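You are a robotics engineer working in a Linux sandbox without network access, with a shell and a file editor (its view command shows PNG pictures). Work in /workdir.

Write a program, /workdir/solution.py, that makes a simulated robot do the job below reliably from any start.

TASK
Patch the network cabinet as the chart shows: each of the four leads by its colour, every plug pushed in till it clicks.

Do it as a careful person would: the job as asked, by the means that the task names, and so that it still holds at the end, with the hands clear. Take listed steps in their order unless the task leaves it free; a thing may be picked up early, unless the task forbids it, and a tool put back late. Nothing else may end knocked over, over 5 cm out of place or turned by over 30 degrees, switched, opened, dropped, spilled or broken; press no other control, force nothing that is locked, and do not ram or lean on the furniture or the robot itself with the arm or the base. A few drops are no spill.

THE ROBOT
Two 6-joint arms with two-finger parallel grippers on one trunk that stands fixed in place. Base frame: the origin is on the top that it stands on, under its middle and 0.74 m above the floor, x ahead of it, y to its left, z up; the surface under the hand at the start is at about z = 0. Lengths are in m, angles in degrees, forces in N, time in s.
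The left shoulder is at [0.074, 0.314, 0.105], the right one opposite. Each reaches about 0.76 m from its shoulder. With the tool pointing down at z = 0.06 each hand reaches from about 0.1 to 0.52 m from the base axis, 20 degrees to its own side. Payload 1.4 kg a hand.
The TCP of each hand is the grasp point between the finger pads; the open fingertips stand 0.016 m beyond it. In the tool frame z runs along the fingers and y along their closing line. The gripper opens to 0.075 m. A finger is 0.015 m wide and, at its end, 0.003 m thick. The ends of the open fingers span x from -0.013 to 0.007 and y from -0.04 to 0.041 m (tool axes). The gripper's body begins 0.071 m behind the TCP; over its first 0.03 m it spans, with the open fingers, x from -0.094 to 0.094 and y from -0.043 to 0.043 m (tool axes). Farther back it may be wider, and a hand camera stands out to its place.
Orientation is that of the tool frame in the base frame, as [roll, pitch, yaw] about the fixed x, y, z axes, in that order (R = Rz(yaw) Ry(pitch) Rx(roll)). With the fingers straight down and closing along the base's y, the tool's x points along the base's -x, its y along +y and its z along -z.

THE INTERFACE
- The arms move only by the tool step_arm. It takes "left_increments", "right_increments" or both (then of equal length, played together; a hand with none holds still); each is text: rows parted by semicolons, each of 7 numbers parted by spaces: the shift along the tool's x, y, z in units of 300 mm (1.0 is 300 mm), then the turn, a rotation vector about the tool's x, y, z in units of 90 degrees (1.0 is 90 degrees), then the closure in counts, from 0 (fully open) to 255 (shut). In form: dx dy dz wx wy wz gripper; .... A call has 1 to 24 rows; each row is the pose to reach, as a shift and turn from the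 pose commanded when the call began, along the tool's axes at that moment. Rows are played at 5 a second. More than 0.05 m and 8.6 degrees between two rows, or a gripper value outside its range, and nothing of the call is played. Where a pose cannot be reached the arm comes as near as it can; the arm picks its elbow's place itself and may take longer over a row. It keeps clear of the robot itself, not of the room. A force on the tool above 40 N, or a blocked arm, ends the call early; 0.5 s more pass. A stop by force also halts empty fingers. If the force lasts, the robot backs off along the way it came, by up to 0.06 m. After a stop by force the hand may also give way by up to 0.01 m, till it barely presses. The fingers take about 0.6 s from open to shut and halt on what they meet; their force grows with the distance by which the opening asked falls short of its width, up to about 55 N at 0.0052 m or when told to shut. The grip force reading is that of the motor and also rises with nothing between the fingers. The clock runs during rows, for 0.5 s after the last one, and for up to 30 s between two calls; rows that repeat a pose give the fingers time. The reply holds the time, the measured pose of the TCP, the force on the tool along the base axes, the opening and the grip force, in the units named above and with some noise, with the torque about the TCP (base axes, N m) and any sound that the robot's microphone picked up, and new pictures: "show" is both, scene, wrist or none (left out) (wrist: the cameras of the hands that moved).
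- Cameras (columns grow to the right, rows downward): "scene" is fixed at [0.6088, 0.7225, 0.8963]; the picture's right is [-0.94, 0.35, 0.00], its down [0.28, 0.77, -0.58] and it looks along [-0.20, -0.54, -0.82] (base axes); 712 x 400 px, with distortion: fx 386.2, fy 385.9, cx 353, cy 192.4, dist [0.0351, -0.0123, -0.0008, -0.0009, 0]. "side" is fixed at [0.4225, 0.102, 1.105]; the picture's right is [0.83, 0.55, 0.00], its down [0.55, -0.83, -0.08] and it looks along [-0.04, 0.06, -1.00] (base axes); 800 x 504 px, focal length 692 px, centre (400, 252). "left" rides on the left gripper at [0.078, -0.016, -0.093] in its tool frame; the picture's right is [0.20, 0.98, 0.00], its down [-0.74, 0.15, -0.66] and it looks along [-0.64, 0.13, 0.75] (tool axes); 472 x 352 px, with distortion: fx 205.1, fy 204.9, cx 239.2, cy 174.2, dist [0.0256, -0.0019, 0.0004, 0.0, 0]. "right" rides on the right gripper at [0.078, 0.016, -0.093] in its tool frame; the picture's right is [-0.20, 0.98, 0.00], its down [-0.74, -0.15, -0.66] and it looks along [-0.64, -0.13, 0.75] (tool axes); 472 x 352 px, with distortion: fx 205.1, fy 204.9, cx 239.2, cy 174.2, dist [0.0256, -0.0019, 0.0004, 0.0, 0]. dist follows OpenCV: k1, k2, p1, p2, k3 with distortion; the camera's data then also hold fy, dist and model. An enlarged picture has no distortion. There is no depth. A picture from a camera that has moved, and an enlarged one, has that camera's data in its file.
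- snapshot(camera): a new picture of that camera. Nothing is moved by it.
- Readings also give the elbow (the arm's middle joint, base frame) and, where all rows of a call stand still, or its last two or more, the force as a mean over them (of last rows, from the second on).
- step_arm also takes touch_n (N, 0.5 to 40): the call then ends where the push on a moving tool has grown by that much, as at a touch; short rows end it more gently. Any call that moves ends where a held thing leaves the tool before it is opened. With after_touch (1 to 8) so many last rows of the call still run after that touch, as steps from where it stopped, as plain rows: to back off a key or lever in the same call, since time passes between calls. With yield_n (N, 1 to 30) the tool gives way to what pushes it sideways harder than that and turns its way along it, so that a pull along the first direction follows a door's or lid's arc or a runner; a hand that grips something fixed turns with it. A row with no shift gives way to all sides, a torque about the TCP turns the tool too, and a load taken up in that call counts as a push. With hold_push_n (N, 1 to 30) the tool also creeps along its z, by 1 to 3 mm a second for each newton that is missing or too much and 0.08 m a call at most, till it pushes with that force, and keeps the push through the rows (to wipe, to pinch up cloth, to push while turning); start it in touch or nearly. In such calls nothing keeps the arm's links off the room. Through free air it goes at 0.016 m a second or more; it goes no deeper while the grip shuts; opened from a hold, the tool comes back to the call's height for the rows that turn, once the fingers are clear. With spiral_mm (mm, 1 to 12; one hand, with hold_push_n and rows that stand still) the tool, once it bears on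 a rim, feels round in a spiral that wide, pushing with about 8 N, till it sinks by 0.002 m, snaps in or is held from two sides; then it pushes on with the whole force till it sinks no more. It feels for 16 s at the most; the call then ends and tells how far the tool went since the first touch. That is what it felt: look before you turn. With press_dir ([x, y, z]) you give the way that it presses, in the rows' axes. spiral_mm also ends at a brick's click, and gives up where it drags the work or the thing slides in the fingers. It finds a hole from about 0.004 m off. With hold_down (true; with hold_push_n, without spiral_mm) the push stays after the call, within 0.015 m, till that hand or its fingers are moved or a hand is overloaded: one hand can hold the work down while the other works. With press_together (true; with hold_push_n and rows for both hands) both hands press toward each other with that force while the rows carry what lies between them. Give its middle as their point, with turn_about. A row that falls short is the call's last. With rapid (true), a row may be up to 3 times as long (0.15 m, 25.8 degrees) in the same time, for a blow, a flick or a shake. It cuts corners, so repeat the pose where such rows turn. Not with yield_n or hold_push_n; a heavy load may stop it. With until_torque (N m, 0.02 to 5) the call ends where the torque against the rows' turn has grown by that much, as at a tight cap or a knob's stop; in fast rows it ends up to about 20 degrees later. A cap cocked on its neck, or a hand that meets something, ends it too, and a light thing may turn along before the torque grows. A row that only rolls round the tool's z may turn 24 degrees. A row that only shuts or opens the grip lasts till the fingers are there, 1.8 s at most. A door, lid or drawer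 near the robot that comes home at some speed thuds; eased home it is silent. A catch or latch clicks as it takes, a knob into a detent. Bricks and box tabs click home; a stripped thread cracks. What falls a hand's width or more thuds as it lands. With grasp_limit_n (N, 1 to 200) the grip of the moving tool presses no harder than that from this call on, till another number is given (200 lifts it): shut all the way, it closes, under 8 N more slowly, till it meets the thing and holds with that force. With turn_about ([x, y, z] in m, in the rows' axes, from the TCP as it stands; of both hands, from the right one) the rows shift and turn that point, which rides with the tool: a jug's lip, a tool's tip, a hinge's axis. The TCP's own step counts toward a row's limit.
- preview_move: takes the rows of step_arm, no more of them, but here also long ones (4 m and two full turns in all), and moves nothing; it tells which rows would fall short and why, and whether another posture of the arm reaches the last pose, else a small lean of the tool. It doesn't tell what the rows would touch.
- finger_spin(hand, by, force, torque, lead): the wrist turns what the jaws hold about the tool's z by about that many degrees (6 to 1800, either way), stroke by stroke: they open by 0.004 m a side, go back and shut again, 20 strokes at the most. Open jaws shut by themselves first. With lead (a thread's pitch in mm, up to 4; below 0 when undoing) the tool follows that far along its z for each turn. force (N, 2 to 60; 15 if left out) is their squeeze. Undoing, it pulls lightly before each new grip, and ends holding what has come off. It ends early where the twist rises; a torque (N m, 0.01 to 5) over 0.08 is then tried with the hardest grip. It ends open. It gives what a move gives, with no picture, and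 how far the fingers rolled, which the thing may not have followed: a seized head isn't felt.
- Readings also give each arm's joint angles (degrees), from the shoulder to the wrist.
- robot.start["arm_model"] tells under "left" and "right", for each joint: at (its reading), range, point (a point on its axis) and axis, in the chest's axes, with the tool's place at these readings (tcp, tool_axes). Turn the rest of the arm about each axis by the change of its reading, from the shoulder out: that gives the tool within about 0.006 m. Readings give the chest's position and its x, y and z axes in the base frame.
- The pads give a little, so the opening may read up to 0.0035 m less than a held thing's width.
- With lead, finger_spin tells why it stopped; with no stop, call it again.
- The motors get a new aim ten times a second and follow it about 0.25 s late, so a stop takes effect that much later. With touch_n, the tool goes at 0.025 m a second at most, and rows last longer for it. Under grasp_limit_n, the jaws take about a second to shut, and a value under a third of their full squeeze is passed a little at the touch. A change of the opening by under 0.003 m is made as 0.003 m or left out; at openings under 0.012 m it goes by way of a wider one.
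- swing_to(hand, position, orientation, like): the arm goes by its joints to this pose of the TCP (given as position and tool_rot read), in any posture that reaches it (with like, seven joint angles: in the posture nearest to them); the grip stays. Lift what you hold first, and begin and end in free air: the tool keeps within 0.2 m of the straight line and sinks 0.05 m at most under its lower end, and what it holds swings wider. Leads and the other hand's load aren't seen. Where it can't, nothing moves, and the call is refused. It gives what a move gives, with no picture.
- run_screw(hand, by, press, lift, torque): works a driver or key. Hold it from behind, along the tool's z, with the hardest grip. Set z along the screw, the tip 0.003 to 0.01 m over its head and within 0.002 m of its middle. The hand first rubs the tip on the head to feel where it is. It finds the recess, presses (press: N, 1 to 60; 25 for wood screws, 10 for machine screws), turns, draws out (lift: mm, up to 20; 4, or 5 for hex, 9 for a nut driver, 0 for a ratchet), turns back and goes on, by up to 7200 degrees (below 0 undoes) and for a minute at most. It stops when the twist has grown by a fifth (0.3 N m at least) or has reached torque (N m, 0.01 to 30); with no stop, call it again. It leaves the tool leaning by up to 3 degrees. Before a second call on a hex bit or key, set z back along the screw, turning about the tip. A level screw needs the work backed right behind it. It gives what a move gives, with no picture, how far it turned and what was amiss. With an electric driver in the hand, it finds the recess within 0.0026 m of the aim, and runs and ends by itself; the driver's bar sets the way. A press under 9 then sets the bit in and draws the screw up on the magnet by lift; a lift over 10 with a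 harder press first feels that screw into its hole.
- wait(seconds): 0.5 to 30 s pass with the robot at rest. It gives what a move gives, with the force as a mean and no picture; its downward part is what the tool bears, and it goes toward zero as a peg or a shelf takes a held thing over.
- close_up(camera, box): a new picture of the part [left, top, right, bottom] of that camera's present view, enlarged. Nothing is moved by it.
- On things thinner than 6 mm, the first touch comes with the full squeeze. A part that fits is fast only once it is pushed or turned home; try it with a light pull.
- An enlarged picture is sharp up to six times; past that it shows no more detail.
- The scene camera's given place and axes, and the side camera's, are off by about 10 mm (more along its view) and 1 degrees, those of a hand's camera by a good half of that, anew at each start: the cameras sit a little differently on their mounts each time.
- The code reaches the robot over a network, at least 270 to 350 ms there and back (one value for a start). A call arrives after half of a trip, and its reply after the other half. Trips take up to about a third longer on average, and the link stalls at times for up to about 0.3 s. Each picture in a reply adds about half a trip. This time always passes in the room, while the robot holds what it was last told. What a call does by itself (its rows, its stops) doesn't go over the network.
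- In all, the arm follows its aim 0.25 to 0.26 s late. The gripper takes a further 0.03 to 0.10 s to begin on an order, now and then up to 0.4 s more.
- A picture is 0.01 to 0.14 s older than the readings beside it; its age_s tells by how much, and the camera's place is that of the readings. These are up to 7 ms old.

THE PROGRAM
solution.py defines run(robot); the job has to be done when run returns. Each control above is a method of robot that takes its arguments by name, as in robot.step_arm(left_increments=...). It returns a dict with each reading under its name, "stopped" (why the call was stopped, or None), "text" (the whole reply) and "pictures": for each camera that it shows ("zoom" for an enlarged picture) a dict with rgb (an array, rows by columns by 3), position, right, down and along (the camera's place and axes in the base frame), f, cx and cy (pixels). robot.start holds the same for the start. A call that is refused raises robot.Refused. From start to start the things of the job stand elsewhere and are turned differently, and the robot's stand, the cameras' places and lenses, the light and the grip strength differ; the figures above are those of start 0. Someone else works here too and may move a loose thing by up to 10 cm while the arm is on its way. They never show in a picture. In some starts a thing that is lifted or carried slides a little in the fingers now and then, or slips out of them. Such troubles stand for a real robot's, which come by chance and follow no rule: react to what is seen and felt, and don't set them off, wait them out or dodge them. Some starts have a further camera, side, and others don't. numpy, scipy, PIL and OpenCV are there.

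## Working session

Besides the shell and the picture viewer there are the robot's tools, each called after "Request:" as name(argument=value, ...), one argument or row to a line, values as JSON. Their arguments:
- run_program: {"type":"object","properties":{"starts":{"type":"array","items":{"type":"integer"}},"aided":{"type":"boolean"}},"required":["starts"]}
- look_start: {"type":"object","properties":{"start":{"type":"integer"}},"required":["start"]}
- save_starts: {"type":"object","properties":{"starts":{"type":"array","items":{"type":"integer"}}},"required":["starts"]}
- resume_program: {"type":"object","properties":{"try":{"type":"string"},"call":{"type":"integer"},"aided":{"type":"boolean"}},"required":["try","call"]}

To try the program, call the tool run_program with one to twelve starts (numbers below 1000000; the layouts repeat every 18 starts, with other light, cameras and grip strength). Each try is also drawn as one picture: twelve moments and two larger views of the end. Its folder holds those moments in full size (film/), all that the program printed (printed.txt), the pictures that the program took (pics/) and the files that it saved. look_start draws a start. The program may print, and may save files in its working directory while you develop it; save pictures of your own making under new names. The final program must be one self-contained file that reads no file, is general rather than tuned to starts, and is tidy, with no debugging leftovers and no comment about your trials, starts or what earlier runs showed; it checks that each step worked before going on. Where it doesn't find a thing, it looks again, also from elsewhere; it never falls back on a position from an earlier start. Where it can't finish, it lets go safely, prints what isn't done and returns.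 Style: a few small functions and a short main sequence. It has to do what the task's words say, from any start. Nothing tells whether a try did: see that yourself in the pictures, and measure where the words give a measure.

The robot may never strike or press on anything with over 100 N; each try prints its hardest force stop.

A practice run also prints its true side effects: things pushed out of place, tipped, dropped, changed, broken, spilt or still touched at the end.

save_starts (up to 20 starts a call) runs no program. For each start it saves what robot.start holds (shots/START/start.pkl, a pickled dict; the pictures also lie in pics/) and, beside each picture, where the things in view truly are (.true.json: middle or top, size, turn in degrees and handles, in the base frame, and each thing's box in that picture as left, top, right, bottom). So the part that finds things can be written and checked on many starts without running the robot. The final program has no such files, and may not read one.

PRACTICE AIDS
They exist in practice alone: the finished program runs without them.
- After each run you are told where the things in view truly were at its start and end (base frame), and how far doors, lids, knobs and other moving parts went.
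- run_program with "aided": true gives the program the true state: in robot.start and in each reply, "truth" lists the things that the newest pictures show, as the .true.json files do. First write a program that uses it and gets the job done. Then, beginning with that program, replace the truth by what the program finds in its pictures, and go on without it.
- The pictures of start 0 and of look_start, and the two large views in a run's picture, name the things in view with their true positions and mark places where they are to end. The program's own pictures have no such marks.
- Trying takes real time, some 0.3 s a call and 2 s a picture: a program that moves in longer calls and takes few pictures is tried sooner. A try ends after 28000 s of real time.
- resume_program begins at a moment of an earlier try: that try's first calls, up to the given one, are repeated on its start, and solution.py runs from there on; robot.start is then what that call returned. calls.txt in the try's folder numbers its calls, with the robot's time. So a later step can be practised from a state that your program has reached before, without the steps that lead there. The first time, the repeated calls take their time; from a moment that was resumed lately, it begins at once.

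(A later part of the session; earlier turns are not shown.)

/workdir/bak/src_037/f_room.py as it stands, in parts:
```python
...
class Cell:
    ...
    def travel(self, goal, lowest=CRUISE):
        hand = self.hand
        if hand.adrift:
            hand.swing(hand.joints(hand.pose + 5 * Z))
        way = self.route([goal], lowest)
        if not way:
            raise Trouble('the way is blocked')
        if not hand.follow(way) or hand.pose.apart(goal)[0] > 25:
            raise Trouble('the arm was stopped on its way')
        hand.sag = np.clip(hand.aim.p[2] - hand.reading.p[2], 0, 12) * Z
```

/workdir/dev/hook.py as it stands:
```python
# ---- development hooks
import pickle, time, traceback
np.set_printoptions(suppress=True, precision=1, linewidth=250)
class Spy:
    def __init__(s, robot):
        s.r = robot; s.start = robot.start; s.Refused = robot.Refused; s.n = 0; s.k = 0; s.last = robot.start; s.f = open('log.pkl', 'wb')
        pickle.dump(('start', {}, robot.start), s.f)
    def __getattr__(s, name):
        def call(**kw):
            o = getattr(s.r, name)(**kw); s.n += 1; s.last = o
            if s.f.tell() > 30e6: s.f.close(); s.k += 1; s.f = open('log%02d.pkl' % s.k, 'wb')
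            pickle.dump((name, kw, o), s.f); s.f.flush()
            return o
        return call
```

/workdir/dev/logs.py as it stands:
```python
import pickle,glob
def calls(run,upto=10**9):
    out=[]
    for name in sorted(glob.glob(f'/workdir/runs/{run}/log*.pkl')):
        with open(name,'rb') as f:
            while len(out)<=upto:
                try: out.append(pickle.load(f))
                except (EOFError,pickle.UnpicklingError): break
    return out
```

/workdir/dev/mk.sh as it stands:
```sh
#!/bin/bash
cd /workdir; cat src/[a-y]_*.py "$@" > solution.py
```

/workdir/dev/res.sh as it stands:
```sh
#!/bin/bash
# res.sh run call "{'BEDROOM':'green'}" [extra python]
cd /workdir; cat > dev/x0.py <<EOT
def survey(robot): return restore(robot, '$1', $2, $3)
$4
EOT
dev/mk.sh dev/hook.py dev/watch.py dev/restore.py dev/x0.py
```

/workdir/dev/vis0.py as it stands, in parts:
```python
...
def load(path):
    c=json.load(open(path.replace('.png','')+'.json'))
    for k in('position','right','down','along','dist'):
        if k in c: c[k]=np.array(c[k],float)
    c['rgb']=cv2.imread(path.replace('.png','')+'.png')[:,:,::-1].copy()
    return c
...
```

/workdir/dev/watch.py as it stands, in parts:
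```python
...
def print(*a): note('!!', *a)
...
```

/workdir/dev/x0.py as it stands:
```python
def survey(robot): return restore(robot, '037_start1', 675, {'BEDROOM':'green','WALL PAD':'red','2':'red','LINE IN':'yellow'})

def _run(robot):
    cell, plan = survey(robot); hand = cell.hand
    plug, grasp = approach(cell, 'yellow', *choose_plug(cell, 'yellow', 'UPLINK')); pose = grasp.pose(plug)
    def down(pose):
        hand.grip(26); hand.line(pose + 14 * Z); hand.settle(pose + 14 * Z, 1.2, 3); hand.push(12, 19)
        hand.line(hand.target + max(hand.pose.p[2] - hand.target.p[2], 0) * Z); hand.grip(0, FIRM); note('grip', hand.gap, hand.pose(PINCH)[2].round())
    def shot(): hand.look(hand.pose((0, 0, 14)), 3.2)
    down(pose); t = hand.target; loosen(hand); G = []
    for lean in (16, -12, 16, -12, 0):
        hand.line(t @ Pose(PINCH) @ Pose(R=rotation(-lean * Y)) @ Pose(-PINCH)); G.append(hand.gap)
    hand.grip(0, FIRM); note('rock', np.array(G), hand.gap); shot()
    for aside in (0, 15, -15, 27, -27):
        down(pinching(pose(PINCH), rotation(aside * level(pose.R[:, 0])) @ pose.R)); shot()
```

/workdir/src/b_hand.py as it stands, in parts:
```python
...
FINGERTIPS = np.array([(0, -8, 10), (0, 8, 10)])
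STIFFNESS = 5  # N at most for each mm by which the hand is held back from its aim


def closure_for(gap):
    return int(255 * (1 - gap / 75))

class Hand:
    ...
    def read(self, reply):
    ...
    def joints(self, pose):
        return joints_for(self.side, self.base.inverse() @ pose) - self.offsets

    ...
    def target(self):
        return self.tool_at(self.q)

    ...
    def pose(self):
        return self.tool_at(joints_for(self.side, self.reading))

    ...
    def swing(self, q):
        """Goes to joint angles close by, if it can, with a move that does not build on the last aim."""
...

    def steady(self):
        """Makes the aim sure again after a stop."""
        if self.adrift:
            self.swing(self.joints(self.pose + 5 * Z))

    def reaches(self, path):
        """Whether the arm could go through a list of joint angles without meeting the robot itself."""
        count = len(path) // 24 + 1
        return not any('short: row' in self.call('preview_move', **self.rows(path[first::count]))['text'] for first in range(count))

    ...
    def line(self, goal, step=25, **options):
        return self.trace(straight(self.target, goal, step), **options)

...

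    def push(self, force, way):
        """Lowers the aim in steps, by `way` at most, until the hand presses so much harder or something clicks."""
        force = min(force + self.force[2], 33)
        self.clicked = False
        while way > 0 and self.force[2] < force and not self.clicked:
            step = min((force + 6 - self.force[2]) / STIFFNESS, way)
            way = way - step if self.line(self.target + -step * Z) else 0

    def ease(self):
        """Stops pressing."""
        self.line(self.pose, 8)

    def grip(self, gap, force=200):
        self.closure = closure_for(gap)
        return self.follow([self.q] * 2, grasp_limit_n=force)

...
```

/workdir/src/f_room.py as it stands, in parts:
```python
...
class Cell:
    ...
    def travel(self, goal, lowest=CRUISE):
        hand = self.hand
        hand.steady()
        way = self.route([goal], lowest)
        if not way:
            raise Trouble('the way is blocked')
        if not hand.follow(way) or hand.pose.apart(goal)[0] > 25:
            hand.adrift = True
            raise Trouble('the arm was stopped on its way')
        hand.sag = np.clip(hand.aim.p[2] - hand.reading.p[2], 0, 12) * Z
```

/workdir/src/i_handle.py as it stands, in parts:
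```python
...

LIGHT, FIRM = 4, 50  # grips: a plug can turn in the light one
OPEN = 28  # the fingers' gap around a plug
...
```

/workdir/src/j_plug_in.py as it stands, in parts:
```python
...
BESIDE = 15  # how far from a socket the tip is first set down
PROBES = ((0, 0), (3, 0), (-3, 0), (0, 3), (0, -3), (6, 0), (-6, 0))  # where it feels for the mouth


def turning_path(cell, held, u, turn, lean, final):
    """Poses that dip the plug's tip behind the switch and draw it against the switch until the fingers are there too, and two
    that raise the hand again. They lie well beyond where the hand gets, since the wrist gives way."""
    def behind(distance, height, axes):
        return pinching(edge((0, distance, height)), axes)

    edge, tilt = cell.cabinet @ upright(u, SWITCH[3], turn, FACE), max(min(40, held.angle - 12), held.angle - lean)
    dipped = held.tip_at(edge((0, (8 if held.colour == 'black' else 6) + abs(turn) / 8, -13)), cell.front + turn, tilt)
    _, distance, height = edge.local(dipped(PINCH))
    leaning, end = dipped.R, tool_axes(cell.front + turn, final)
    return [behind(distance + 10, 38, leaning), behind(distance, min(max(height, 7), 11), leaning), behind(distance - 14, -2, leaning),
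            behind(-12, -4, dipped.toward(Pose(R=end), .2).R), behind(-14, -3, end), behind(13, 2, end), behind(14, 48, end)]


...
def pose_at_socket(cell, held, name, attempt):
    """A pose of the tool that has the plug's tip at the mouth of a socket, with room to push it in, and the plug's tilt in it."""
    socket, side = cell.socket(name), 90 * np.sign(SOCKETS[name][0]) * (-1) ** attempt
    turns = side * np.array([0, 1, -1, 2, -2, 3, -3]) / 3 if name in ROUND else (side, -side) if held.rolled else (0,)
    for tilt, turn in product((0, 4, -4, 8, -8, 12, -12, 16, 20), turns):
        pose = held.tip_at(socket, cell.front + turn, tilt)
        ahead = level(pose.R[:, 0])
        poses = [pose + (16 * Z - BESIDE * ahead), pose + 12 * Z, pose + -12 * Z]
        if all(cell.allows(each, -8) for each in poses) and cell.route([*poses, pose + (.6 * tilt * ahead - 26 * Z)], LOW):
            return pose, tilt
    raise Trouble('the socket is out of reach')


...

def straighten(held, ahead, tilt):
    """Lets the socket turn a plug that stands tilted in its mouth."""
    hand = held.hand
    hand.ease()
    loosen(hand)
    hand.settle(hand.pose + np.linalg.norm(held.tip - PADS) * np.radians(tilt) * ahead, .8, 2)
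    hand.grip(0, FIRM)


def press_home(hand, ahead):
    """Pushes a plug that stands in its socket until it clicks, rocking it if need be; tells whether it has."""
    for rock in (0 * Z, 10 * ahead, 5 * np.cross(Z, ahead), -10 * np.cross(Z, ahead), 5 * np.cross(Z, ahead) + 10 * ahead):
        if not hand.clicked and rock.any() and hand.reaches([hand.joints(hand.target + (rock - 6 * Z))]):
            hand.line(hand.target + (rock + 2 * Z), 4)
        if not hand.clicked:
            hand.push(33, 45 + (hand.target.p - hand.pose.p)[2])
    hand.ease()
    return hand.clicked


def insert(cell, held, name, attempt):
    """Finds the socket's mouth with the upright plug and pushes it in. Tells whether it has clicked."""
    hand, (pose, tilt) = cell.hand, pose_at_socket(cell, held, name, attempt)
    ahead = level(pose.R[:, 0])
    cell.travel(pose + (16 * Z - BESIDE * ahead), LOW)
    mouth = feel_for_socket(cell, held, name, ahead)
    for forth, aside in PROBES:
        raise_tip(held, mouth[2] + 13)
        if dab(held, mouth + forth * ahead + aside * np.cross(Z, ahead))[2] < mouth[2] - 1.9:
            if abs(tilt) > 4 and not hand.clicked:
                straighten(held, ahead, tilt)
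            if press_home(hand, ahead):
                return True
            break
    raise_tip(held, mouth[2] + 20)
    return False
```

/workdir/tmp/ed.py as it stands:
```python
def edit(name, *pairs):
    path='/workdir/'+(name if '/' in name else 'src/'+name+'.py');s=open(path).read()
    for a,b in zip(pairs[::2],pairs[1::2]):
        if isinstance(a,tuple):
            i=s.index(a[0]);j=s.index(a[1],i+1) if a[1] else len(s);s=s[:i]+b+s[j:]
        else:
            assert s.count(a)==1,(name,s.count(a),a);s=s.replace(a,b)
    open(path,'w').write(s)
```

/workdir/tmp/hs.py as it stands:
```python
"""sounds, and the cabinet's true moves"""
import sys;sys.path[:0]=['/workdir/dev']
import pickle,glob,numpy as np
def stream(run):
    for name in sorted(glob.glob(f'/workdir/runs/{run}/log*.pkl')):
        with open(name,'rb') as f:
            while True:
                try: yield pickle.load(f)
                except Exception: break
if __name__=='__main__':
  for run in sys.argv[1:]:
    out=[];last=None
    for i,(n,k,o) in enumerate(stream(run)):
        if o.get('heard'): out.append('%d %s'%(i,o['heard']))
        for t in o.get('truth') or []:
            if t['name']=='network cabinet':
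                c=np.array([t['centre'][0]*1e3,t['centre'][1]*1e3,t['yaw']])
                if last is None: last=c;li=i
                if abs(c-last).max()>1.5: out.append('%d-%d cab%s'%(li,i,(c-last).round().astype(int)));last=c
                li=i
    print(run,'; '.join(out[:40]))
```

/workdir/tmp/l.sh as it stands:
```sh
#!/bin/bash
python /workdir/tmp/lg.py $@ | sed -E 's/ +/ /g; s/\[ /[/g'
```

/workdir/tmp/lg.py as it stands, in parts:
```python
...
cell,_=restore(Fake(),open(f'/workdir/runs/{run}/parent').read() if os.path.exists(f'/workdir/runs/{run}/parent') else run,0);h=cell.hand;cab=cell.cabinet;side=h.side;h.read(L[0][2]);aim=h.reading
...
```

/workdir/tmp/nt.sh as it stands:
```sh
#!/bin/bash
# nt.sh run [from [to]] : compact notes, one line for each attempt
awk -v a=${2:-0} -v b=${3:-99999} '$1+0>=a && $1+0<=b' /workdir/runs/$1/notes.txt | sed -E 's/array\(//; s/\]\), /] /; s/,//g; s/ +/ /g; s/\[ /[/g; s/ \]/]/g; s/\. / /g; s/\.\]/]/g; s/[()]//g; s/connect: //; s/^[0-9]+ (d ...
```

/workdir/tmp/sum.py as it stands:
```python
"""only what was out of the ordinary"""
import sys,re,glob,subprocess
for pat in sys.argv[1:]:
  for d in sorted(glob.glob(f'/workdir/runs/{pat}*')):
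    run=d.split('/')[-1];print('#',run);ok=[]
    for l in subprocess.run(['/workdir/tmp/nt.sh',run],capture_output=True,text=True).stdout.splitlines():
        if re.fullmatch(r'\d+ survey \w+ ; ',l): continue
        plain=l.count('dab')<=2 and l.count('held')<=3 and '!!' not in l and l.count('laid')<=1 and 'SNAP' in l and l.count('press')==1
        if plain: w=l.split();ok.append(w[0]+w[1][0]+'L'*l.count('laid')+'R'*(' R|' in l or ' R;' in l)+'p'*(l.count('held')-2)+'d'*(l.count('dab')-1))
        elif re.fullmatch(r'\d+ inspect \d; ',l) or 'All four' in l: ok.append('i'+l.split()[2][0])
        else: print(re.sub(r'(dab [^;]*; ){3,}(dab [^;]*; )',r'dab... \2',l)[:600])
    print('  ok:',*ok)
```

```bash
cd /workdir; cp -r src bak/src_043; python3 tmp/sum.py 043 | cut -c1-520; python3 tmp/hs.py 043_start19 043_start35 043_start28 043_start33 043_start24 | cut -c1-400
```

```text
# 043_start19
121 green 1; 149 grasp [-177 51 17] az -43 cost 10 0 6 0 -6 21; 183 !! the plug is not flat between the fingers; 196 laid [-220 60 0]; 
201 green 1; 213 grasp [-198 56 6] az 14; 239 held 95|-0+91; 241 pivot -110 0 43 -14; 249 held 14|-14+28; 271 tilt 12; mouth [-0 0.2 -0.4] lean 2; dab [0.2 -0.1 -2.1]; press [8 -0 23] ; 330 held 11|4+6; mouth [0.7 0.7 -0.2] lean 11; 350 !! the arm would meet the robot itself; 363 laid [-220 -0 0]; 
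379 green 1; 391 grasp [-182 3 7] az 82; 405 held 74|0+77; 408 pivot -100 0 50 -14; 417 held 9|-14+21; 439 tilt 8; mouth [-1.6 0.1 -2.2] lean 1; dab [0.8 0.5 -4.7]; press [8 -1 24] ; 501 held 9|2+4; mouth [-2 0.3 -2.6] lean 9; dab... dab [-5.9 0.2 0.2]; 561 held 12|9+2; 569 tilt 4; mouth [-1.3 0.9 -2] lean 8; dab... dab [-6.5 -0.4 0.2]; 624 held 12|9+2; 624 !! the plug does not click in; 636 laid [-220 60 0]; 
693 red WALL PAD; 735 grasp [223 16 5] az 9; 738 !! the hand is held up by something; 
756 red WALL PAD; 760 !! the arm would meet the robot itself; 
  ok: 55g i1 i1 i1 i1 i1 768r 830rR 891y 957yRd 1025bd 1105bd i7 1193gRp i8
# 043_start24
242 red 2; 254 grasp [188 25 12] az 45; 267 !! the plug is not flat between the fingers; 280 laid [220 -60 0]; 
  ok: 53g 115gR 178r i3 285r 346y 408y 480bd 561bd i8
# 043_start28
124 green 1; 141 grasp [-178 17 12] az -30 cost 10 0 6 0 -6 21; 154 !! the plug is not flat between the fingers; 166 laid [-60 -150 0]; 
  ok: 57g i1 171g 236r 301rRd 372y 446yRd 519b 591bd i8
# 043_start33
583 black POWER; 595 grasp [246 63 5] az 51; 611 held 96|0+90; 613 pivot 70 0 50 8; 626 held 29|8+31; mouth [-2.2 0.4 -1.4] lean 29; dab... dab [-1.1 -0.6 -3.4]; press [-1 -2 -11] SNAP; 
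  ok: 55g 121gd 200r 264rL 377y 445yR 508b i8
# 043_start35
326 red 2; 338 grasp [189 8 8] az 37; 377 !! the plug is not flat between the fingers; 390 laid [220 -0 0]; 
566 yellow UPLINK; 581 grasp [-231 2 5] az -27; 595 held 90 R|-0+90; 598 pivot -70 0 43 -14; 607 held 11 R|-14+27; mouth [1.3 -1.5 1.5] lean 11; dab... dab [0.3 0.2 -8.9]; press [0 -0 -13] SNAP; 
  ok: 55g 116gLR 241r i3 408rR 501y 655bd 768bp i8
043_start19 118 snap; 499 pop; 827 snap; 888 snap; 954 snap; 1022 snap; 1102 snap; 1185 snap; 1267 snap
043_start35 113 snap; 238 snap; 323 snap; 498 snap; 563 snap; 652 snap; 765 snap; 867 snap
043_start28 121 snap; 233 snap; 298 snap; 369 snap; 443 snap; 516 snap; 588 snap; 661 snap
043_start33 118 snap; 197 snap; 261 snap; 374 snap; 442 snap; 505 snap; 580 snap; 694 snap
043_start24 112 snap; 175 snap; 239 snap; 343 snap; 405 snap; 477 snap; 558 snap; 630 snap
```

```bash
cd /workdir && tmp/l.sh 043_start19 284 330 | cut -c1-170; echo; tmp/l.sh 043_start19 456 500 | cut -c1-170; python3 - <<'E'
import sys,re;sys.path[:0]=['/workdir/dev']
from logs import calls
for r in ('043_start19','043_start35','043_start33'):
    L=calls(r)
    for i,(n,k,o) in enumerate(L):
        if o.get('stopped'): print(r,i,n,o['stopped'][:200],o.get('heard'))
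E
```

```text
284 [-34 -41 78] is [-34 -42 78] F [0 3 1] 13.5 
285 [-34 -38 75] is [-35 -39 76] F [1 0 2] 13.5 
286 [-34 -38 72] is [-34 -39 73] F [0 0 2] 13.5 
287 [-34 -38 70] is [-34 -39 71] F [0 0 2] 13.5 
288 [-34 -38 67] is [-34 -39 70] F [0 3 13] 13.5 
289 [-34 -39 70] is [-34 -40 70] F [-1 2 1] 13.5 
290 grasp=4 [-34 -39 70] is [-34 -39 70] F [-1 0 2] 14.3 
291 [-34 -46 70] is [-33 -41 71] F [-1 3 2] 14.3 
292 [-35 -52 70] is [-34 -43 70] F [-1 5 2] 14.3 
293 grasp=50 [-35 -52 70] is [-35 -43 70] F [0 0 3] 13.5 
294 [-35 -52 63] is [-34 -43 67] F [0 4 19] 13.5 
295 [-35 -52 59] is [-34 -45 64] F [-1 4 24] 13.5 
296 [-35 -52 56] is [-34 -45 63] F [0 5 34] 13.5 
299 [-30 -52 58] is [-33 -45 63] F [-4 3 27] 13.5 
300 [-30 -52 55] is [-33 -45 63] F [-3 4 38] 13.5 
302 [-40 -52 57] is [-36 -45 63] F [2 4 31] 13.5 
303 [-40 -52 55] is [-35 -43 66] F [0 0 16] 13.5 the force on the tool passed its limit at 40 N (th 
305 [-30 -53 68] is [-34 -45 66] F [-2 3 6] 13.5 
306 [-30 -53 61] is [-33 -46 63] F [-3 4 22] 13.5 
307 [-30 -53 58] is [-34 -47 62] F [-2 0 31] 13.5 
308 [-30 -53 56] is [-34 -47 62] F [-3 1 31] 13.5 
309 [-30 -53 54] is [-34 -47 62] F [-2 1 31] 13.5 
310 [-30 -53 53] is [-34 -47 62] F [-2 2 30] 13.5 
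311 [-30 -53 51] is [-34 -47 61] F [-2 1 31] 13.5 
312 [-30 -53 49] is [-34 -47 61] F [-3 2 30] 13.5 
313 [-30 -53 48] is [-34 -47 61] F [-2 2 29] 13.5 
314 [-30 -53 46] is [-34 -47 61] F [-3 1 30] 13.5 
315 [-30 -53 44] is [-34 -47 61] F [-2 1 29] 13.5 
316 [-30 -53 42] is [-34 -47 61] F [-2 1 31] 13.5 
317 [-30 -53 40] is [-34 -47 61] F [-2 0 30] 13.5 
318 [-30 -53 39] is [-33 -47 61] F [-2 1 29] 13.5 
319 [-30 -53 36] is [-33 -47 61] F [-2 1 30] 13.5 
320 [-30 -53 35] is [-33 -47 61] F [-1 1 29] 13.5 
321 [-30 -53 33] is [-33 -47 61] F [-1 1 30] 13.5 
322 [-30 -53 31] is [-33 -47 61] F [-2 0 30] 13.5 
323 [-30 -53 29] is [-33 -47 61] F [-2 1 30] 13.5 
324 [-30 -53 27] is [-33 -47 61] F [-2 1 29] 13.5 
325 [-30 -53 25] is [-33 -47 61] F [-2 2 28] 13.5 
326 [-30 -53 23] is [-33 -47 61] F [-2 2 30] 13.5 
327 [-30 -53 21] is [-33 -47 61] F [-1 0 28] 13.5 
328 [-33 -47 62] is [-34 -48 95] F [-1 -2 -2] 13.5 
329 [-34 -49 92] is [-35 -50 126] F [0 2 1] 13.5 
[-15 -20 125 75 89 -5]

456 [-34 -37 62] is [-34 -38 64] F [0 3 6] 13.5 
457 [-34 -37 61] is [-34 -39 63] F [0 2 9] 13.5 
458 [-34 -39 63] is [-34 -39 63] F [0 -2 -3] 13.5 
459 grasp=4 [-34 -39 63] is [-34 -39 63] F [0 1 1] 14.3 
460 [-34 -43 63] is [-34 -40 63] F [-1 3 2] 14.3 
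461 [-35 -46 63] is [-34 -41 63] F [-1 4 1] 14.3 
462 grasp=50 [-35 -46 63] is [-34 -41 63] F [0 2 1] 13.5 
463 [-35 -46 56] is [-34 -41 59] F [-1 5 21] 13.5 
464 [-35 -46 52] is [-34 -42 57] F [1 5 25] 13.5 
465 [-35 -46 49] is [-34 -42 57] F [0 5 33] 13.5 
466 [-35 -46 48] is [-35 -40 59] F [1 0 15] 13.5 the force on the tool passed its limit at 41 N (th 
468 [-35 -50 61] is [-34 -42 60] F [-1 3 11] 13.5 
469 [-35 -50 56] is [-34 -42 56] F [-1 4 18] 13.5 
470 [-35 -50 52] is [-35 -44 53] F [0 6 24] 13.5 
471 [-35 -50 49] is [-34 -44 53] F [1 13 31] 13.5 
472 [-35 -50 47] is [-34 -44 53] F [2 13 31] 13.5 
473 [-35 -50 45] is [-34 -44 53] F [2 13 30] 13.5 
474 [-35 -50 44] is [-34 -44 53] F [1 14 30] 13.5 
475 [-35 -50 42] is [-34 -44 53] F [2 13 31] 13.5 
476 [-35 -50 40] is [-34 -44 53] F [1 14 30] 13.5 
477 [-35 -50 38] is [-34 -44 53] F [2 13 29] 13.5 
478 [-35 -50 36] is [-34 -44 53] F [0 14 31] 13.5 
479 [-35 -50 35] is [-34 -44 53] F [1 13 30] 13.5 
480 [-35 -50 33] is [-34 -44 53] F [0 14 31] 13.5 
481 [-35 -50 32] is [-34 -44 53] F [1 14 30] 13.5 
482 [-35 -50 30] is [-34 -44 53] F [1 14 31] 13.5 
483 [-35 -50 28] is [-34 -44 53] F [1 14 31] 13.5 
484 [-35 -50 27] is [-34 -44 53] F [1 15 31] 13.5 
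485 [-35 -50 25] is [-34 -44 53] F [1 14 31] 13.5 
486 [-35 -50 23] is [-34 -44 53] F [0 14 30] 13.5 
487 [-35 -50 21] is [-34 -44 53] F [1 15 30] 13.5 
488 [-35 -50 20] is [-34 -44 53] F [2 15 30] 13.5 
489 [-35 -50 18] is [-34 -44 53] F [1 14 30] 13.5 
490 [-35 -50 16] is [-34 -44 53] F [0 14 30] 13.5 
491 [-35 -50 15] is [-34 -44 53] F [1 14 30] 13.5 
493 [-35 -50 13] is [-34 -44 53] F [0 15 29] 13.5 
494 [-35 -50 11] is [-34 -44 53] F [2 14 31] 13.5 
495 [-35 -50 10] is [-34 -44 53] F [2 15 31] 13.5 
496 [-35 -50 8] is [-34 -44 53] F [2 14 30] 13.5 
499 [-34 -44 53] is [-35 -46 92] F [1 0 -2] 13.5 pop 
500 [-35 -47 88] is [-36 -48 128] F [2 0 2] 13.5 
[-15 -17 124 75 89 -4]
043_start19 303 step_arm stopped in row 1 (right hand): the force on the tool passed its limit at 40 N (the readings are from after the stop); the commanded pose is now the measured one None
043_start19 350 swing_to stopped (right hand): the arm was blocked (arm near the robot's body); the commanded pose is now the measured one None
043_start19 466 step_arm stopped in row 1 (right hand): the force on the tool passed its limit at 41 N (the readings are from after the stop); the commanded pose is now the measured one None
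043_start35 864 step_arm stopped in row 1 (right hand): the force on the tool passed its limit at 41 N (the readings are from after the stop); the commanded pose is now the measured one None
043_start33 681 step_arm stopped in row 1 (right hand): the force on the tool passed its limit at 43 N (the readings are from after the stop); the commanded pose is now the measured one None
043_start33 687 step_arm stopped in row 1 (right hand): the force on the tool passed its limit at 44 N (the readings are from after the stop); the commanded pose is now the measured one None
```

```bash
cd /workdir && python3 - <<'E'
import sys,re;sys.path[:0]=['/workdir/dev']
from logs import calls
L=calls('043_start19')
for i in (118,466,467,468,469,470,471,492,497,498,499):
    n,k,o=L[i];print(i,n,[l[:150] for l in o['text'].split('\n') if not re.match('left_|right_|chest|time|right joints|stops so',l)])
E
tmp/l.sh 043_start19 1254 1270 | cut -c1-170; tmp/l.sh 043_start35 856 868 | cut -c1-170;tmp/l.sh 043_start33 672 695 | cut -c1-170; tmp/nt.sh 043_start35 | grep -o "^[0-9]* [a-z]* [A-Z0-9 ]*\|tilt [-0-9]*\|pivot[-0-9 ]*" | tr '\n' ';'; echo; tmp/nt.sh 043_start19 | grep -o "^[0-9]* [a-z]* [A-Z0-9 ]*\|tilt [-0-9]*\|pivot[-0-9 ]*" | tr '\n' ';'
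```

```text
118 step_arm ['heard: snap']
466 step_arm ['stopped in row 1 (right hand): the force on the tool passed its limit at 41 N (the readings are from after the stop); the commanded pose is now the me']
467 preview_move ['every row is in reach']
468 step_arm []
469 step_arm []
470 step_arm []
471 step_arm []
492 preview_move ["right hand would fall short: row 1 (row 1: the arm would meet the robot's body; short by 0.008 m and 0.0 degrees; no clear posture reaches the last po"]
497 preview_move ["right hand would fall short: row 1 (row 1: the arm would meet the robot's body; short by 0.011 m and 0.0 degrees; no clear posture reaches the last po"]
498 preview_move ["right hand would fall short: row 1 (row 1: the arm would meet the robot's body; short by 0.012 m and 0.0 degrees; no clear posture reaches the last po"]
499 step_arm ['heard: pop']
1254 [-22 -41 71] is [-25 -42 72] F [0 0 1] 11.0 
1255 [-22 -41 68] is [-25 -42 70] F [0 1 11] 11.0 
1257 [-25 -42 83] is [-27 -42 83] F [0 -1 -2] 11.0 
1258 [-40 -41 80] is [-41 -39 81] F [1 1 1] 11.0 
1259 [-41 -42 76] is [-42 -43 77] F [1 2 1] 11.0 
1260 [-40 -40 73] is [-41 -41 74] F [-2 0 1] 11.0 
1261 [-40 -40 70] is [-42 -41 71] F [0 1 2] 11.0 
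1262 [-40 -40 68] is [-42 -41 69] F [0 0 0] 11.0 
1263 [-40 -40 65] is [-42 -41 66] F [0 2 7] 11.0 
1264 [-40 -40 63] is [-43 -41 65] F [2 0 5] 11.0 
1265 [-40 -40 61] is [-42 -40 63] F [0 2 7] 11.0 
1266 [-40 -40 59] is [-43 -40 62] F [0 -1 10] 11.0 
1267 [-40 -40 54] is [-42 -41 57] F [-1 1 16] 11.0 snap 
1268 [-42 -41 57] is [-43 -41 57] F [0 0 7] 11.0 
1269 grasp=200 [-42 -41 57] is [-43 -39 57] F [-1 3 2] 28.0 
1270 [-48 -41 92] is [-48 -41 91] F [2 -1 -1] 28.0 
[-16 -23 126 80 98 85]
856 [90 -40 58] is [87 -42 62] F [5 -9 26] 11.0 
857 [90 -40 55] is [87 -43 62] F [6 -9 36] 11.0 
859 [95 -48 57] is [89 -44 63] F [0 -5 19] 11.0 
860 [95 -48 53] is [88 -45 61] F [0 -7 28] 11.0 
861 [95 -48 51] is [88 -45 61] F [2 -10 36] 11.0 
863 [99 -46 53] is [89 -45 61] F [3 -10 29] 11.0 
864 [99 -46 51] is [90 -43 63] F [2 0 6] 11.0 the force on the tool passed its limit at 41 N (th 
866 [81 -48 65] is [87 -44 63] F [3 2 0] 11.0 
867 [81 -48 57] is [88 -44 58] F [4 -1 8] 11.0 snap 
868 [88 -44 58] is [89 -43 57] F [2 -4 7] 11.0 
[-46 -30 142 62 50 -75]
672 [82 -40 60] is [86 -40 63] F [1 -1 10] 11.0 
673 [82 -40 54] is [84 -40 59] F [-1 -5 18] 11.0 
674 [82 -40 50] is [84 -41 57] F [-2 -8 27] 11.0 
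675 [82 -40 47] is [83 -42 55] F [-3 -11 33] 11.0 
676 [82 -40 46] is [83 -42 55] F [-4 -13 34] 11.0 
678 [82 -50 48] is [85 -42 57] F [-2 -6 21] 11.0 
679 [82 -50 44] is [85 -43 55] F [-3 -8 28] 11.0 
680 [82 -50 42] is [84 -44 54] F [-3 -9 29] 11.0 
681 [82 -50 40] is [85 -41 58] F [-1 -5 14] 11.0 the force on the tool passed its limit at 43 N (th 
683 [90 -41 60] is [86 -42 59] F [-4 -7 13] 11.0 
684 [90 -41 55] is [86 -42 57] F [-2 -7 23] 11.0 
685 [90 -41 52] is [85 -43 55] F [-3 -9 29] 11.0 
686 [90 -41 50] is [85 -44 54] F [-3 -13 30] 11.0 
687 [90 -41 48] is [85 -42 58] F [-1 -7 14] 11.0 the force on the tool passed its limit at 44 N (th 
689 [75 -42 60] is [84 -41 59] F [4 -4 9] 11.0 
690 [75 -42 54] is [83 -42 56] F [1 -8 20] 11.0 
691 [75 -42 50] is [82 -43 54] F [1 -13 29] 11.0 
692 [75 -42 48] is [82 -43 53] F [-1 -15 34] 11.0 
694 [80 -52 50] is [85 -43 54] F [-1 -4 15] 11.0 snap 
695 [85 -43 54] is [85 -43 55] F [0 -8 14] 11.0 
[-45 -21 138 34 68 -37]
55 survey ;55 green BEDROOM;pivot -90 0 50 -14;116 green 1;pivot -90 0 50 -14;241 red WALL PAD;pivot 110 0 36 -14;326 red 2;408 inspect 3;408 red 2;pivot 110 0 36 -14;501 yellow LINE IN;pivot -90 0 50 -14;566 yellow UPLINK;pivot -70 0 43 -14;655 black DC OUT;pivot 100 14 43 -14;768 black POWER;pivot 70 26 43 8;pivot 70 0 50 8;876 inspect 8;
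55 survey ;55 green BEDROOM;pivot -110 0 43 -14;121 green 1;201 inspect 1;201 green 1;pivot -110 0 43 -14;tilt 12;379 inspect 1;379 green 1;pivot -100 0 50 -14;tilt 8;tilt 4;693 inspect 1;693 red WALL PAD;756 inspect 1;756 red WALL PAD;768 inspect 1;768 red WALL PAD;pivot 90 0 50 -14;830 red 2;pivot 90 0 50 -14;891 yellow LINE IN;pivot -110 0 43 -14;957 yellow UPLINK;pivot -90 -14 50 -4;1025 black DC OUT;pivot 100 0 50 -14;1105 black POWER;pivot 70 0 43 8;1193 inspect 7;1193 green 1;pivot -100 -14 50 -4;pivot -60 0 50 -14;1275 inspect 8;
```

```bash
cd /workdir && cat > tmp/t51.py <<'E'
import sys,re,glob;sys.path[:0]=['/workdir/dev']
from logs import calls
import numpy as np,pickle
for d in sorted(sum((glob.glob(f'/workdir/runs/{p}*') for p in sys.argv[1:]),[])):
    r=d.split('/')[-1];L=calls(r);side=pickle.load(open(d+'/cell.pkl','rb'))[0];out=[]
    for l in open(d+'/notes.txt'):
        w=l.split()
        if len(w)<2: continue
        if w[1] in('green','red','yellow','black'): c=w[1][0]
        if w[1]=='mouth': lean=w[-1]
        if w[1]=='dab': a=int(w[0])
        if w[1]=='press':
            F=[o[side+'_contact_force'][2] for n,k,o in L[a:int(w[0])] if n=='step_arm']
            out.append('%s%s:%d/%d%s'%(c,lean,max(F),len(F),'' if 'SNAP' in l else '!'))
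    print(r,*out)
E
python3 tmp/t51.py 040 041 043; tmp/l.sh 043_start19 730 762 | cut -c1-250; sed -n 636,700p runs/043_start19/calls.txt | grep -v preview | tr '\n' ';'; tmp/nt.sh 043_start19 630 760
```

```text
040_start13 g21:8/1 g19:14/2 r19:20/3 r18:11/2 y16:10/2 y24:20/3 b26:13/2
040_start3 g25:11/2 g25:23/3 r19:12/2 r16:16/2 y28:9/2 y27:9/2 b26:11/2 b24:35/7
040_start7 g27:10/2 g27:15/2 r27:20/4 r32:19/3 y23:12/3 y21:10/2 b22:23/4 b19:12/2
040_start8 g12:12/2 g14:9/2 r18:10/2 r18:14/2 y18:11/2 y25:10/2 b22:15/2 b22:26/4
041_start19 g11:15/2 r11:10/2 r11:14/2 y12:20/2 y16:27/3 b21:16/2 b28:33/6
041_start22 g13:21/3 g10:14/2 r12:12/2 r7:17/2 y17:23/4 y12:8/1 b14:14/2 b34:15/2
041_start24 g10:10/2 g10:9/2 r16:11/2 r13:11/2 b19:12/2 b36:12/2
041_start27 g26:11/2 g26:7/1 r27:15/3 r24:11/2 y28:10/2 y26:12/2 b34:18/3 b29:33/8
041_start28 g28:7/1 g25:10/2 r25:19/3 r26:13/2 b37:9/2 b37:14/2
041_start29 g13:10/2 g9:14/2 r13:20/3 r17:21/3 y12:10/2 y11:19/2 b11:8/1 b36:18/3
043_start19 g11:9/2 g2:38/36! g1:32/38! r14:12/2 r8:15/2 y12:13/2 y18:22/2 b18:24/4 b37:12/2 g9:15/2
043_start24 g10:13/2 g12:13/2 r12:12/2 r8:14/2 y14:12/2 y10:14/2 b20:12/2 b32:12/2
043_start28 g29:16/2 g23:12/2 r26:23/5 r27:22/3 y30:18/3 y26:11/2 b21:13/2 b29:11/2
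043_start33 g7:12/2 g10:24/3 r12:10/2 r11:16/2 y14:18/3 y11:13/2 b14:14/2 b29:34/19
043_start35 g11:13/2 g2:25/2 r14:8/1 r12:37/5 y12:8/1 y11:38/6 b26:12/2 b36:36/10
732 [222 24 40] is [220 22 59] F [-1 0 1] 28.5 
737 [222 22 30] is [221 21 50] F [0 1 1] 28.5 
738 [222 22 19] is [220 21 39] F [0 0 2] 28.5 
739 [222 22 34] is [221 21 50] F [-1 -1 -2] 28.5 
740 grasp=200 [222 22 34] is [221 21 50] F [0 0 -2] 28.5 
741 [222 22 69] is [222 22 85] F [-1 0 -1] 28.5 
754 [-73 4 225] is [-72 5 241] F [1 0 3] 28.5 
759 [68 -31 226] is [46 -24 239] F [0 1 2] 28.5 row 7 (row 7: joint 4 at its end (1 is at the shoulder); short by 0.022 m and 7.0 degrees)
761 [48 -22 239] is [48 -22 239] F [0 -1 -3] 28.5 
762 grasp=200 [48 -22 239] is [48 -22 239] F [-1 -1 -2] 28.5 
[-40 -20 92 87 89 12]
636 673.1 s step_arm;690 695.7 s step_arm;691 697.5 s step_arm;692 697.8 s snapshot;693 698.5 s close_up;636 laid [-220 60 0]; 
693 inspect 1; 
693 red WALL PAD; 735 grasp [223 16 5] az 9; 738 !! the hand is held up by something; 
756 inspect 1; 
756 red WALL PAD; 760 !! the arm would meet the robot itself; 
```

```bash
cd /workdir && python3 - <<'E'
exec(open('tmp/ed.py').read())
edit('b_hand',('    def push(self','    def ease('),'''    def push(self, force, way):
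        """Lowers the aim in steps, by `way` at most, until the hand presses so much harder or something clicks."""
        hard, force, self.clicked = force > 20, min(force + self.force[2], 31), False
        while way > 0 and self.force[2] < force and not self.clicked:
            step = min((force + 6 - self.force[2]) / STIFFNESS, way)
            if hard and not self.reaches([self.joints(self.target + -(step + 3) * Z)]):
                return
            way = way - step if self.line(self.target + -step * Z) else 0

''',('    def steady(','    def reaches('),'''    def steady(self):
        """Makes the aim sure again."""
        self.swing(self.joints(self.pose + 5 * Z))

''')
edit('f_room','''        hand.steady()
''','''        if hand.adrift:
            hand.steady()
''')
edit('j_plug_in',('def press_home(','def insert('),'''def press_home(hand, ahead):
    """Pushes a plug that stands in its socket until it clicks, rocking it if need be; tells whether it has."""
    for forth, aside in ROCKS:
        if not hand.clicked and (forth or aside):
            hand.line(hand.pose + (forth * ahead + aside * np.cross(Z, ahead)), 5)
        if not hand.clicked:
            hand.push(33, 45 + (hand.target.p - hand.pose.p)[2])
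    hand.ease()
    return hand.clicked


''','''where it feels for the mouth
''','''where it feels for the mouth
ROCKS = ((0, 0), (12, 0), (8, 7), (8, -7), (24, 0), (-8, 0))  # where the hand aims, from where it is, to push a plug home
''')
E
dev/res.sh 043_start19 249 "{'BEDROOM':'green'}" "
def tr(tag):
    c=W['cell'];h=c.hand;h.look(); note(tag, c.cabinet.local(h.target(PINCH)), c.cabinet.local(h.pose(PINCH)), (h.force@c.cabinet.R).round(), true_near(h.pose(PINCH),'green'), h.clicked)
watch('push', lambda *a: tr('push'), Hand); watch('straighten', lambda *a: tr('straight'))
def _run(robot):
    cell, plan = survey(robot); cell.last_seen['green'] = cell.cabinet((-200, 50, 0)); held = Held(cell, 'green', 14)
    note(insert(cell, held, '1', 0))
"
```

```text
(no output)
```

Request:
resume_program(
  try="043_start19",
  call=249,
  aided=true,
)

```text
start 19: the program ran to its end; ended at 343 s after 69 calls; force stops 0; side effects: net green lead a is still touched; net green lead is still touched; picture: runs/044_start19/film.png
truly, at the start (base frame, m): yellow lead middle [0.273, -0.112, 0.003]; yellow plug middle [0.164, -0.132, 0.006], turned -68.0 degrees; yellow plug middle [0.18, -0.173, 0.006], turned -68.0 degrees; green lead middle [0.22, 0.038, 0.003]; green plug middle [0.116, 0.001, 0.006], turned -59.0 degrees; green plug middle [0.139, -0.037, 0.006], turned -59.0 degrees; red lead middle [0.327, -0.628, 0.003]; red plug middle [0.219, -0.605, 0.006], turned -91.0 degrees; red plug middle [0.219, -0.649, 0.006], turned -91.0 degrees; black lead middle [0.162, -0.645, 0.003]; black plug middle [0.077, -0.579, 0.006], turned -83.0 degrees; black plug middle [0.082, -0.623, 0.006], turned -83.0 degrees; patch chart middle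 [0.499, -0.332, 0.133], turned -98.0 degrees; network cabinet middle [0.241, -0.385, 0.021], turned -99.0 degrees
truly, at the end (base frame, m): yellow lead middle [0.28, -0.136, 0.003]; yellow plug middle [0.167, -0.133, 0.006], turned -86.0 degrees; yellow plug middle [0.18, -0.173, 0.006], turned -82.0 degrees; green lead middle [0.302, -0.331, 0.103]; green plug middle [0.211, -0.345, 0.07], turned -99.0 degrees; green plug middle [0.288, -0.373, 0.055], turned -100.0 degrees; red lead middle [0.327, -0.628, 0.003]; red plug middle [0.219, -0.605, 0.006], turned -91.0 degrees; red plug middle [0.219, -0.649, 0.006], turned -91.0 degrees; black lead middle [0.162, -0.645, 0.003]; black plug middle [0.077, -0.579, 0.006], turned -83.0 degrees; black plug middle [0.082, -0.623, 0.006], turned -83.0 degrees; network cabinet middle [0.241, -0.385, 0.021], turned -99.0 degrees; patch chart middle [0.499, -0.332, 0.133], turned -98.0 degrees
```

```bash
cd /workdir && cat runs/044_start19/notes.txt | sed -E 's/ +/ /g'
```

```text
0 survey right 
1 held [-6.8 0.5 15.1] 14 | -14+28 err [ 1. -1. 1.]
23 tilt 12
34 push [-34.1 -23. 67.5] [-33.7 -24. 71.9] [-0. 3. 17.] (array([-34, -20, 67]), 13, 0) False
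35 mouth [-0.2 0.6 -0.4] lean 2
43 push [-33.8 -39.3 65.5] [-34. -39.5 70. ] [-0. 3. 12.] (array([-35, -35, 65]), 13, -1) False
43 dab [ 0.4 -0.2 -2. ]
49 straight [-34.1 -49.9 69.4] [-34.3 -44.2 71.2] [ 0. -1. 1.] (array([-35, -38, 66]), 11, 0) False
56 push [-34.1 -49.9 54.8] [-34.5 -44.9 63.2] [-1. 5. 33.] (array([-35, -37, 62]), 9, 0) False
61 push [-34.5 -56.9 58.3] [-34.6 -46.3 63.2] [ 1. 3. 21.] (array([-35, -38, 61]), 6, 0) False
64 push [-27.6 -54.3 63.2] [-32.5 -44.9 65.5] [-4. 29. 16.] (array([-35, -38, 61]), 6, -1) False
67 push [-39.5 -52.9 65.5] [-35.5 -43.7 69.8] [ 5. 17. 21.] (array([-36, -37, 67]), 6, 0) False
69 CRASH ~~~~~~~~~~^^^^^^^^^^^^^^^^^^^^^^^^^^^^^^^^^^^^^^^^^^^^^^
 File "solution.py", line 318, in trace
 return self.follow([self.joints(pose) for pose in poses], **options)
 ~~~~~~~~~~~^^^^^^^^^^^^^^^^^^^^^^^^^^^^^^^^^^^^^^^^^^^^^^^^^^
 File "solution.py", line 294, in follow
 raise Trouble('the arm would meet the robot itself')
<run_path>.Trouble: the arm would meet the robot itself
```

```bash
cd /workdir && python3 - <<'E'
exec(open('tmp/ed.py').read())
edit('j_plug_in',('def straighten(','def press_home('),'''def straighten(hand, shift):
    """Pushes a plug that stands tilted in its socket with an easy grip, so that it can right itself."""
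    hand.grip(0, EASY)
    hand.line(hand.target + shift, 4)
    hand.push(20 - hand.force[2], 20)
    hand.grip(0, FIRM)


''','straighten(held, ahead, tilt)','straighten(hand, .6 * tilt * ahead)','- 26 * Z','- 22 * Z')
edit('i_handle','LIGHT, FIRM = 4, 50','LIGHT, EASY, FIRM = 4, 14, 50')
E
dev/mk.sh dev/hook.py dev/watch.py dev/restore.py dev/x0.py
```

```text
(no output)
```

Request:
resume_program(
  try="043_start19",
  call=249,
  aided=true,
)

```text
start 19: the program ran to its end; ended at 333 s after 53 calls; force stops 0; side effects: net green lead a is still touched; net green lead is still touched; picture: runs/045_start19/film.png
truly, at the start (base frame, m): yellow lead middle [0.273, -0.112, 0.003]; yellow plug middle [0.164, -0.132, 0.006], turned -68.0 degrees; yellow plug middle [0.18, -0.173, 0.006], turned -68.0 degrees; green lead middle [0.22, 0.038, 0.003]; green plug middle [0.116, 0.001, 0.006], turned -59.0 degrees; green plug middle [0.139, -0.037, 0.006], turned -59.0 degrees; red lead middle [0.327, -0.628, 0.003]; red plug middle [0.219, -0.605, 0.006], turned -91.0 degrees; red plug middle [0.219, -0.649, 0.006], turned -91.0 degrees; black lead middle [0.162, -0.645, 0.003]; black plug middle [0.077, -0.579, 0.006], turned -83.0 degrees; black plug middle [0.082, -0.623, 0.006], turned -83.0 degrees; patch chart middle [0.499, -0.332, 0.133], turned -98.0 degrees; network cabinet middle [0.241, -0.385, 0.021], turned -99.0 degrees
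truly, at the end (base frame, m): yellow lead middle [0.28, -0.136, 0.003]; yellow plug middle [0.167, -0.133, 0.006], turned -86.0 degrees; yellow plug middle [0.18, -0.173, 0.006], turned -82.0 degrees; green lead middle [0.3, -0.335, 0.082]; green plug middle [0.207, -0.344, 0.055], turned -99.0 degrees; green plug middle [0.288, -0.373, 0.055], turned -100.0 degrees; red lead middle [0.327, -0.628, 0.003]; red plug middle [0.219, -0.605, 0.006], turned -91.0 degrees; red plug middle [0.219, -0.649, 0.006], turned -91.0 degrees; black lead middle [0.162, -0.645, 0.003]; black plug middle [0.077, -0.579, 0.006], turned -83.0 degrees; black plug middle [0.082, -0.623, 0.006], turned -83.0 degrees; network cabinet middle [0.24, -0.385, 0.021], turned -99.0 degrees; patch chart middle [0.499, -0.332, 0.133], turned -98.0 degrees
```

```bash
cd /workdir && cat runs/045_start19/notes.txt | sed -E 's/ +/ /g' | head -20; tmp/l.sh 045_start19 40 70 | cut -c1-120
```

```text
0 survey right 
1 held [-6.8 0.6 15.1] 14 | -14+28 err [ 1. -1. 1.]
23 tilt 12
34 push [-33.8 -23.6 67.6] [-33.8 -24.6 72.3] [-0. 2. 12.] (array([-34, -20, 67]), 13, -1) False
35 mouth [ 0.2 0.1 -0.1] lean 2
43 push [-34.2 -38.9 65.4] [-34.1 -39.7 69.9] [-0. 4. 12.] (array([-35, -35, 65]), 13, -1) False
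43 dab [ 0.1 0.4 -2.4]
50 push [-34.2 -46.1 52.1] [-33.9 -45.4 56.9] [-1. 2. 15.] (array([-35, -40, 55]), 2, 0) True
52 straight [-34.2 -46.1 52.1] [-34.2 -45.5 56.9] [-1. 1. 15.] (array([-35, -40, 55]), 2, 0) True
53 press [ 6. -0. -15.] SNAP
53 True
40 [-34 -39 72] is [-34 -40 73] F [0 1 1] 13.5 
41 [-34 -39 69] is [-34 -40 71] F [-1 0 0] 13.5 
42 [-34 -39 66] is [-34 -40 70] F [0 4 12] 13.5 
44 grasp=14 [-34 -39 66] is [-34 -40 69] F [0 1 9] 14.0 
45 [-34 -46 66] is [-34 -42 68] F [0 3 9] 14.0 
46 [-34 -46 63] is [-35 -43 65] F [0 2 7] 14.3 
47 [-34 -46 59] is [-34 -45 63] F [-1 2 11] 14.5 
48 [-34 -46 56] is [-34 -45 60] F [0 1 11] 14.0 
49 [-34 -46 53] is [-34 -45 57] F [-1 2 15] 14.0 snap 
51 grasp=50 [-34 -46 53] is [-34 -45 57] F [-1 1 15] 13.5 
53 [-34 -46 58] is [-34 -46 58] F [0 -2 -1] 13.5 
[-15 -15 130 68 89 -4]
```

```bash
cd /workdir && python3 - <<'E'
exec(open('tmp/ed.py').read())
edit('j_plug_in',('def straighten(','def insert('),'''def press_home(hand, ahead, tilt):
    """Pushes a plug that stands in its socket until it clicks, rocking it if need be; tells whether it has."""
    if not hand.clicked and not tilt:
        hand.push(HARDEST, 40)
    for forth, aside, grip in ROCKS:
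        aim = hand.pose + (forth * ahead + aside * np.cross(Z, ahead) - 1.5 * Z)
        if not hand.clicked and hand.reaches([hand.joints(aim + -6 * Z)]):
            hand.line(aim, 5)
            hand.grip(0, grip)
            if not hand.clicked:
                hand.push(1.5 * grip - hand.force[2], 45)
    hand.ease()
    return hand.clicked


''','''            if abs(tilt) > 4 and not hand.clicked:
                straighten(hand, .6 * tilt * ahead)
            if press_home(hand, ahead):
                return True
            break
''','''            if press_home(hand, ahead, tilt):
                return True
            hand.grip(0, FIRM)
            break
''',('ROCKS = ','\n\n\ndef turning'),'''ROCKS = ((7, 0, EASY), (0, 0, FIRM), (14, 0, FIRM), (8, 7, FIRM), (8, -7, FIRM), (24, 0, EASY), (24, 0, FIRM),
         (-6, 0, EASY), (-6, 0, FIRM))  # further pushes on a plug that binds: how far ahead and aside, and the grip''',
'pose + (.6 * tilt * ahead - 22 * Z)','pose + (6 * ahead - 22 * Z)')
edit('b_hand',('    def push(self','    def ease('),'''    def push(self, force, way):
        """Lowers the aim in steps, by `way` at most, until the hand presses so much harder or something clicks."""
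        force, self.clicked = min(force + self.force[2], HARDEST), False
        while way > 0 and not self.reaches([self.joints(self.target + -(way + 3) * Z)]):
            way -= 3
        while way > 0 and self.force[2] < force and not self.clicked:
            step = min((force + 6 - self.force[2]) / STIFFNESS, way)
            way = way - step if self.line(self.target + -step * Z) else 0

''','''from its aim


def closure''','''from its aim
HARDEST = 31  # N, the hardest push


def closure''')
edit('i_handle','# grips: a plug can turn in the light one','# grips: a plug turns freely in the light one, and a socket can right it in the easy one')
E
dev/mk.sh; python3 tmp/lint.py; dev/mk.sh dev/hook.py dev/watch.py dev/restore.py dev/x0.py
```

```text
undefined set() unused {'run'}
```

Request:
resume_program(
  try="043_start19",
  call=249,
  aided=true,
)

```text
start 19: the program crashed; ended at 295 s after 0 calls; force stops 0; side effects: net green lead a is still touched; net green lead is still touched; picture: runs/046_start19/film.png
truly, at the start (base frame, m): yellow lead middle [0.273, -0.112, 0.003]; yellow plug middle [0.164, -0.132, 0.006], turned -68.0 degrees; yellow plug middle [0.18, -0.173, 0.006], turned -68.0 degrees; green lead middle [0.22, 0.038, 0.003]; green plug middle [0.116, 0.001, 0.006], turned -59.0 degrees; green plug middle [0.139, -0.037, 0.006], turned -59.0 degrees; red lead middle [0.327, -0.628, 0.003]; red plug middle [0.219, -0.605, 0.006], turned -91.0 degrees; red plug middle [0.219, -0.649, 0.006], turned -91.0 degrees; black lead middle [0.162, -0.645, 0.003]; black plug middle [0.077, -0.579, 0.006], turned -83.0 degrees; black plug middle [0.082, -0.623, 0.006], turned -83.0 degrees; patch chart middle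 [0.499, -0.332, 0.133], turned -98.0 degrees; network cabinet middle [0.241, -0.385, 0.021], turned -99.0 degrees
truly, at the end (base frame, m): yellow lead middle [0.28, -0.136, 0.003]; yellow plug middle [0.167, -0.133, 0.006], turned -86.0 degrees; yellow plug middle [0.18, -0.173, 0.006], turned -82.0 degrees; green lead middle [0.346, -0.33, 0.09]; green plug middle [0.262, -0.277, 0.081], turned -99.0 degrees; green plug middle [0.288, -0.372, 0.055], turned -100.0 degrees; red lead middle [0.327, -0.628, 0.003]; red plug middle [0.219, -0.605, 0.006], turned -91.0 degrees; red plug middle [0.219, -0.649, 0.006], turned -91.0 degrees; black lead middle [0.162, -0.645, 0.003]; black plug middle [0.077, -0.579, 0.006], turned -83.0 degrees; black plug middle [0.082, -0.623, 0.006], turned -83.0 degrees; network cabinet middle [0.241, -0.385, 0.021], turned -99.0 degrees; patch chart middle [0.499, -0.332, 0.133], turned -98.0 degrees
Traceback (most recent call last):
  File "solution.py", line 1668, in <module>
    watch('push', lambda *a: tr('push'), Hand); watch('straighten', lambda *a: tr('straight'))
                                                ~~~~~^^^^^^^^^^^^^^^^^^^^^^^^^^^^^^^^^^^^^^^^^
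  File "solution.py", line 1603, in watch
    space = owner.__dict__ if owner else globals(); f = space[name]
                                                        ~~~~~^^^^^^
KeyError: 'straighten'
```

```bash
cd /workdir && cat runs/046_start19/notes.txt | sed -E 's/ +/ /g' | head -20; tmp/l.sh 046_start19 44 70 | cut -c1-120
```

```text
Traceback (most recent call last):
  File "/workdir/tmp/lg.py", line 4, in <module>
    cell,_=restore(Fake(),open(f'/workdir/runs/{run}/parent').read() if os.path.exists(f'/workdir/runs/{run}/parent') else run,0);h=cell.hand;cab=cell.cabinet;side=h.side;h.read(L[0][2]);aim=h.reading
           ~~~~~~~^^^^^^^^^^^^^^^^^^^^^^^^^^^^^^^^^^^^^^^^^^^^^^^^^^^^^^^^^^^^^^^^^^^^^^^^^^^^^^^^^^^^^^^^^^^^^^^^^^^^^^^^^^^^^^^
  File "<string>", line 6, in restore
FileNotFoundError: [Errno 2] No such file or directory: '/workdir/runs/046_start19/cell.pkl'
```

```bash
cd /workdir && sed -i "s/; watch('straighten'.*//" dev/x0.py && dev/mk.sh dev/hook.py dev/watch.py dev/restore.py dev/x0.py
```

```text
(no output)
```

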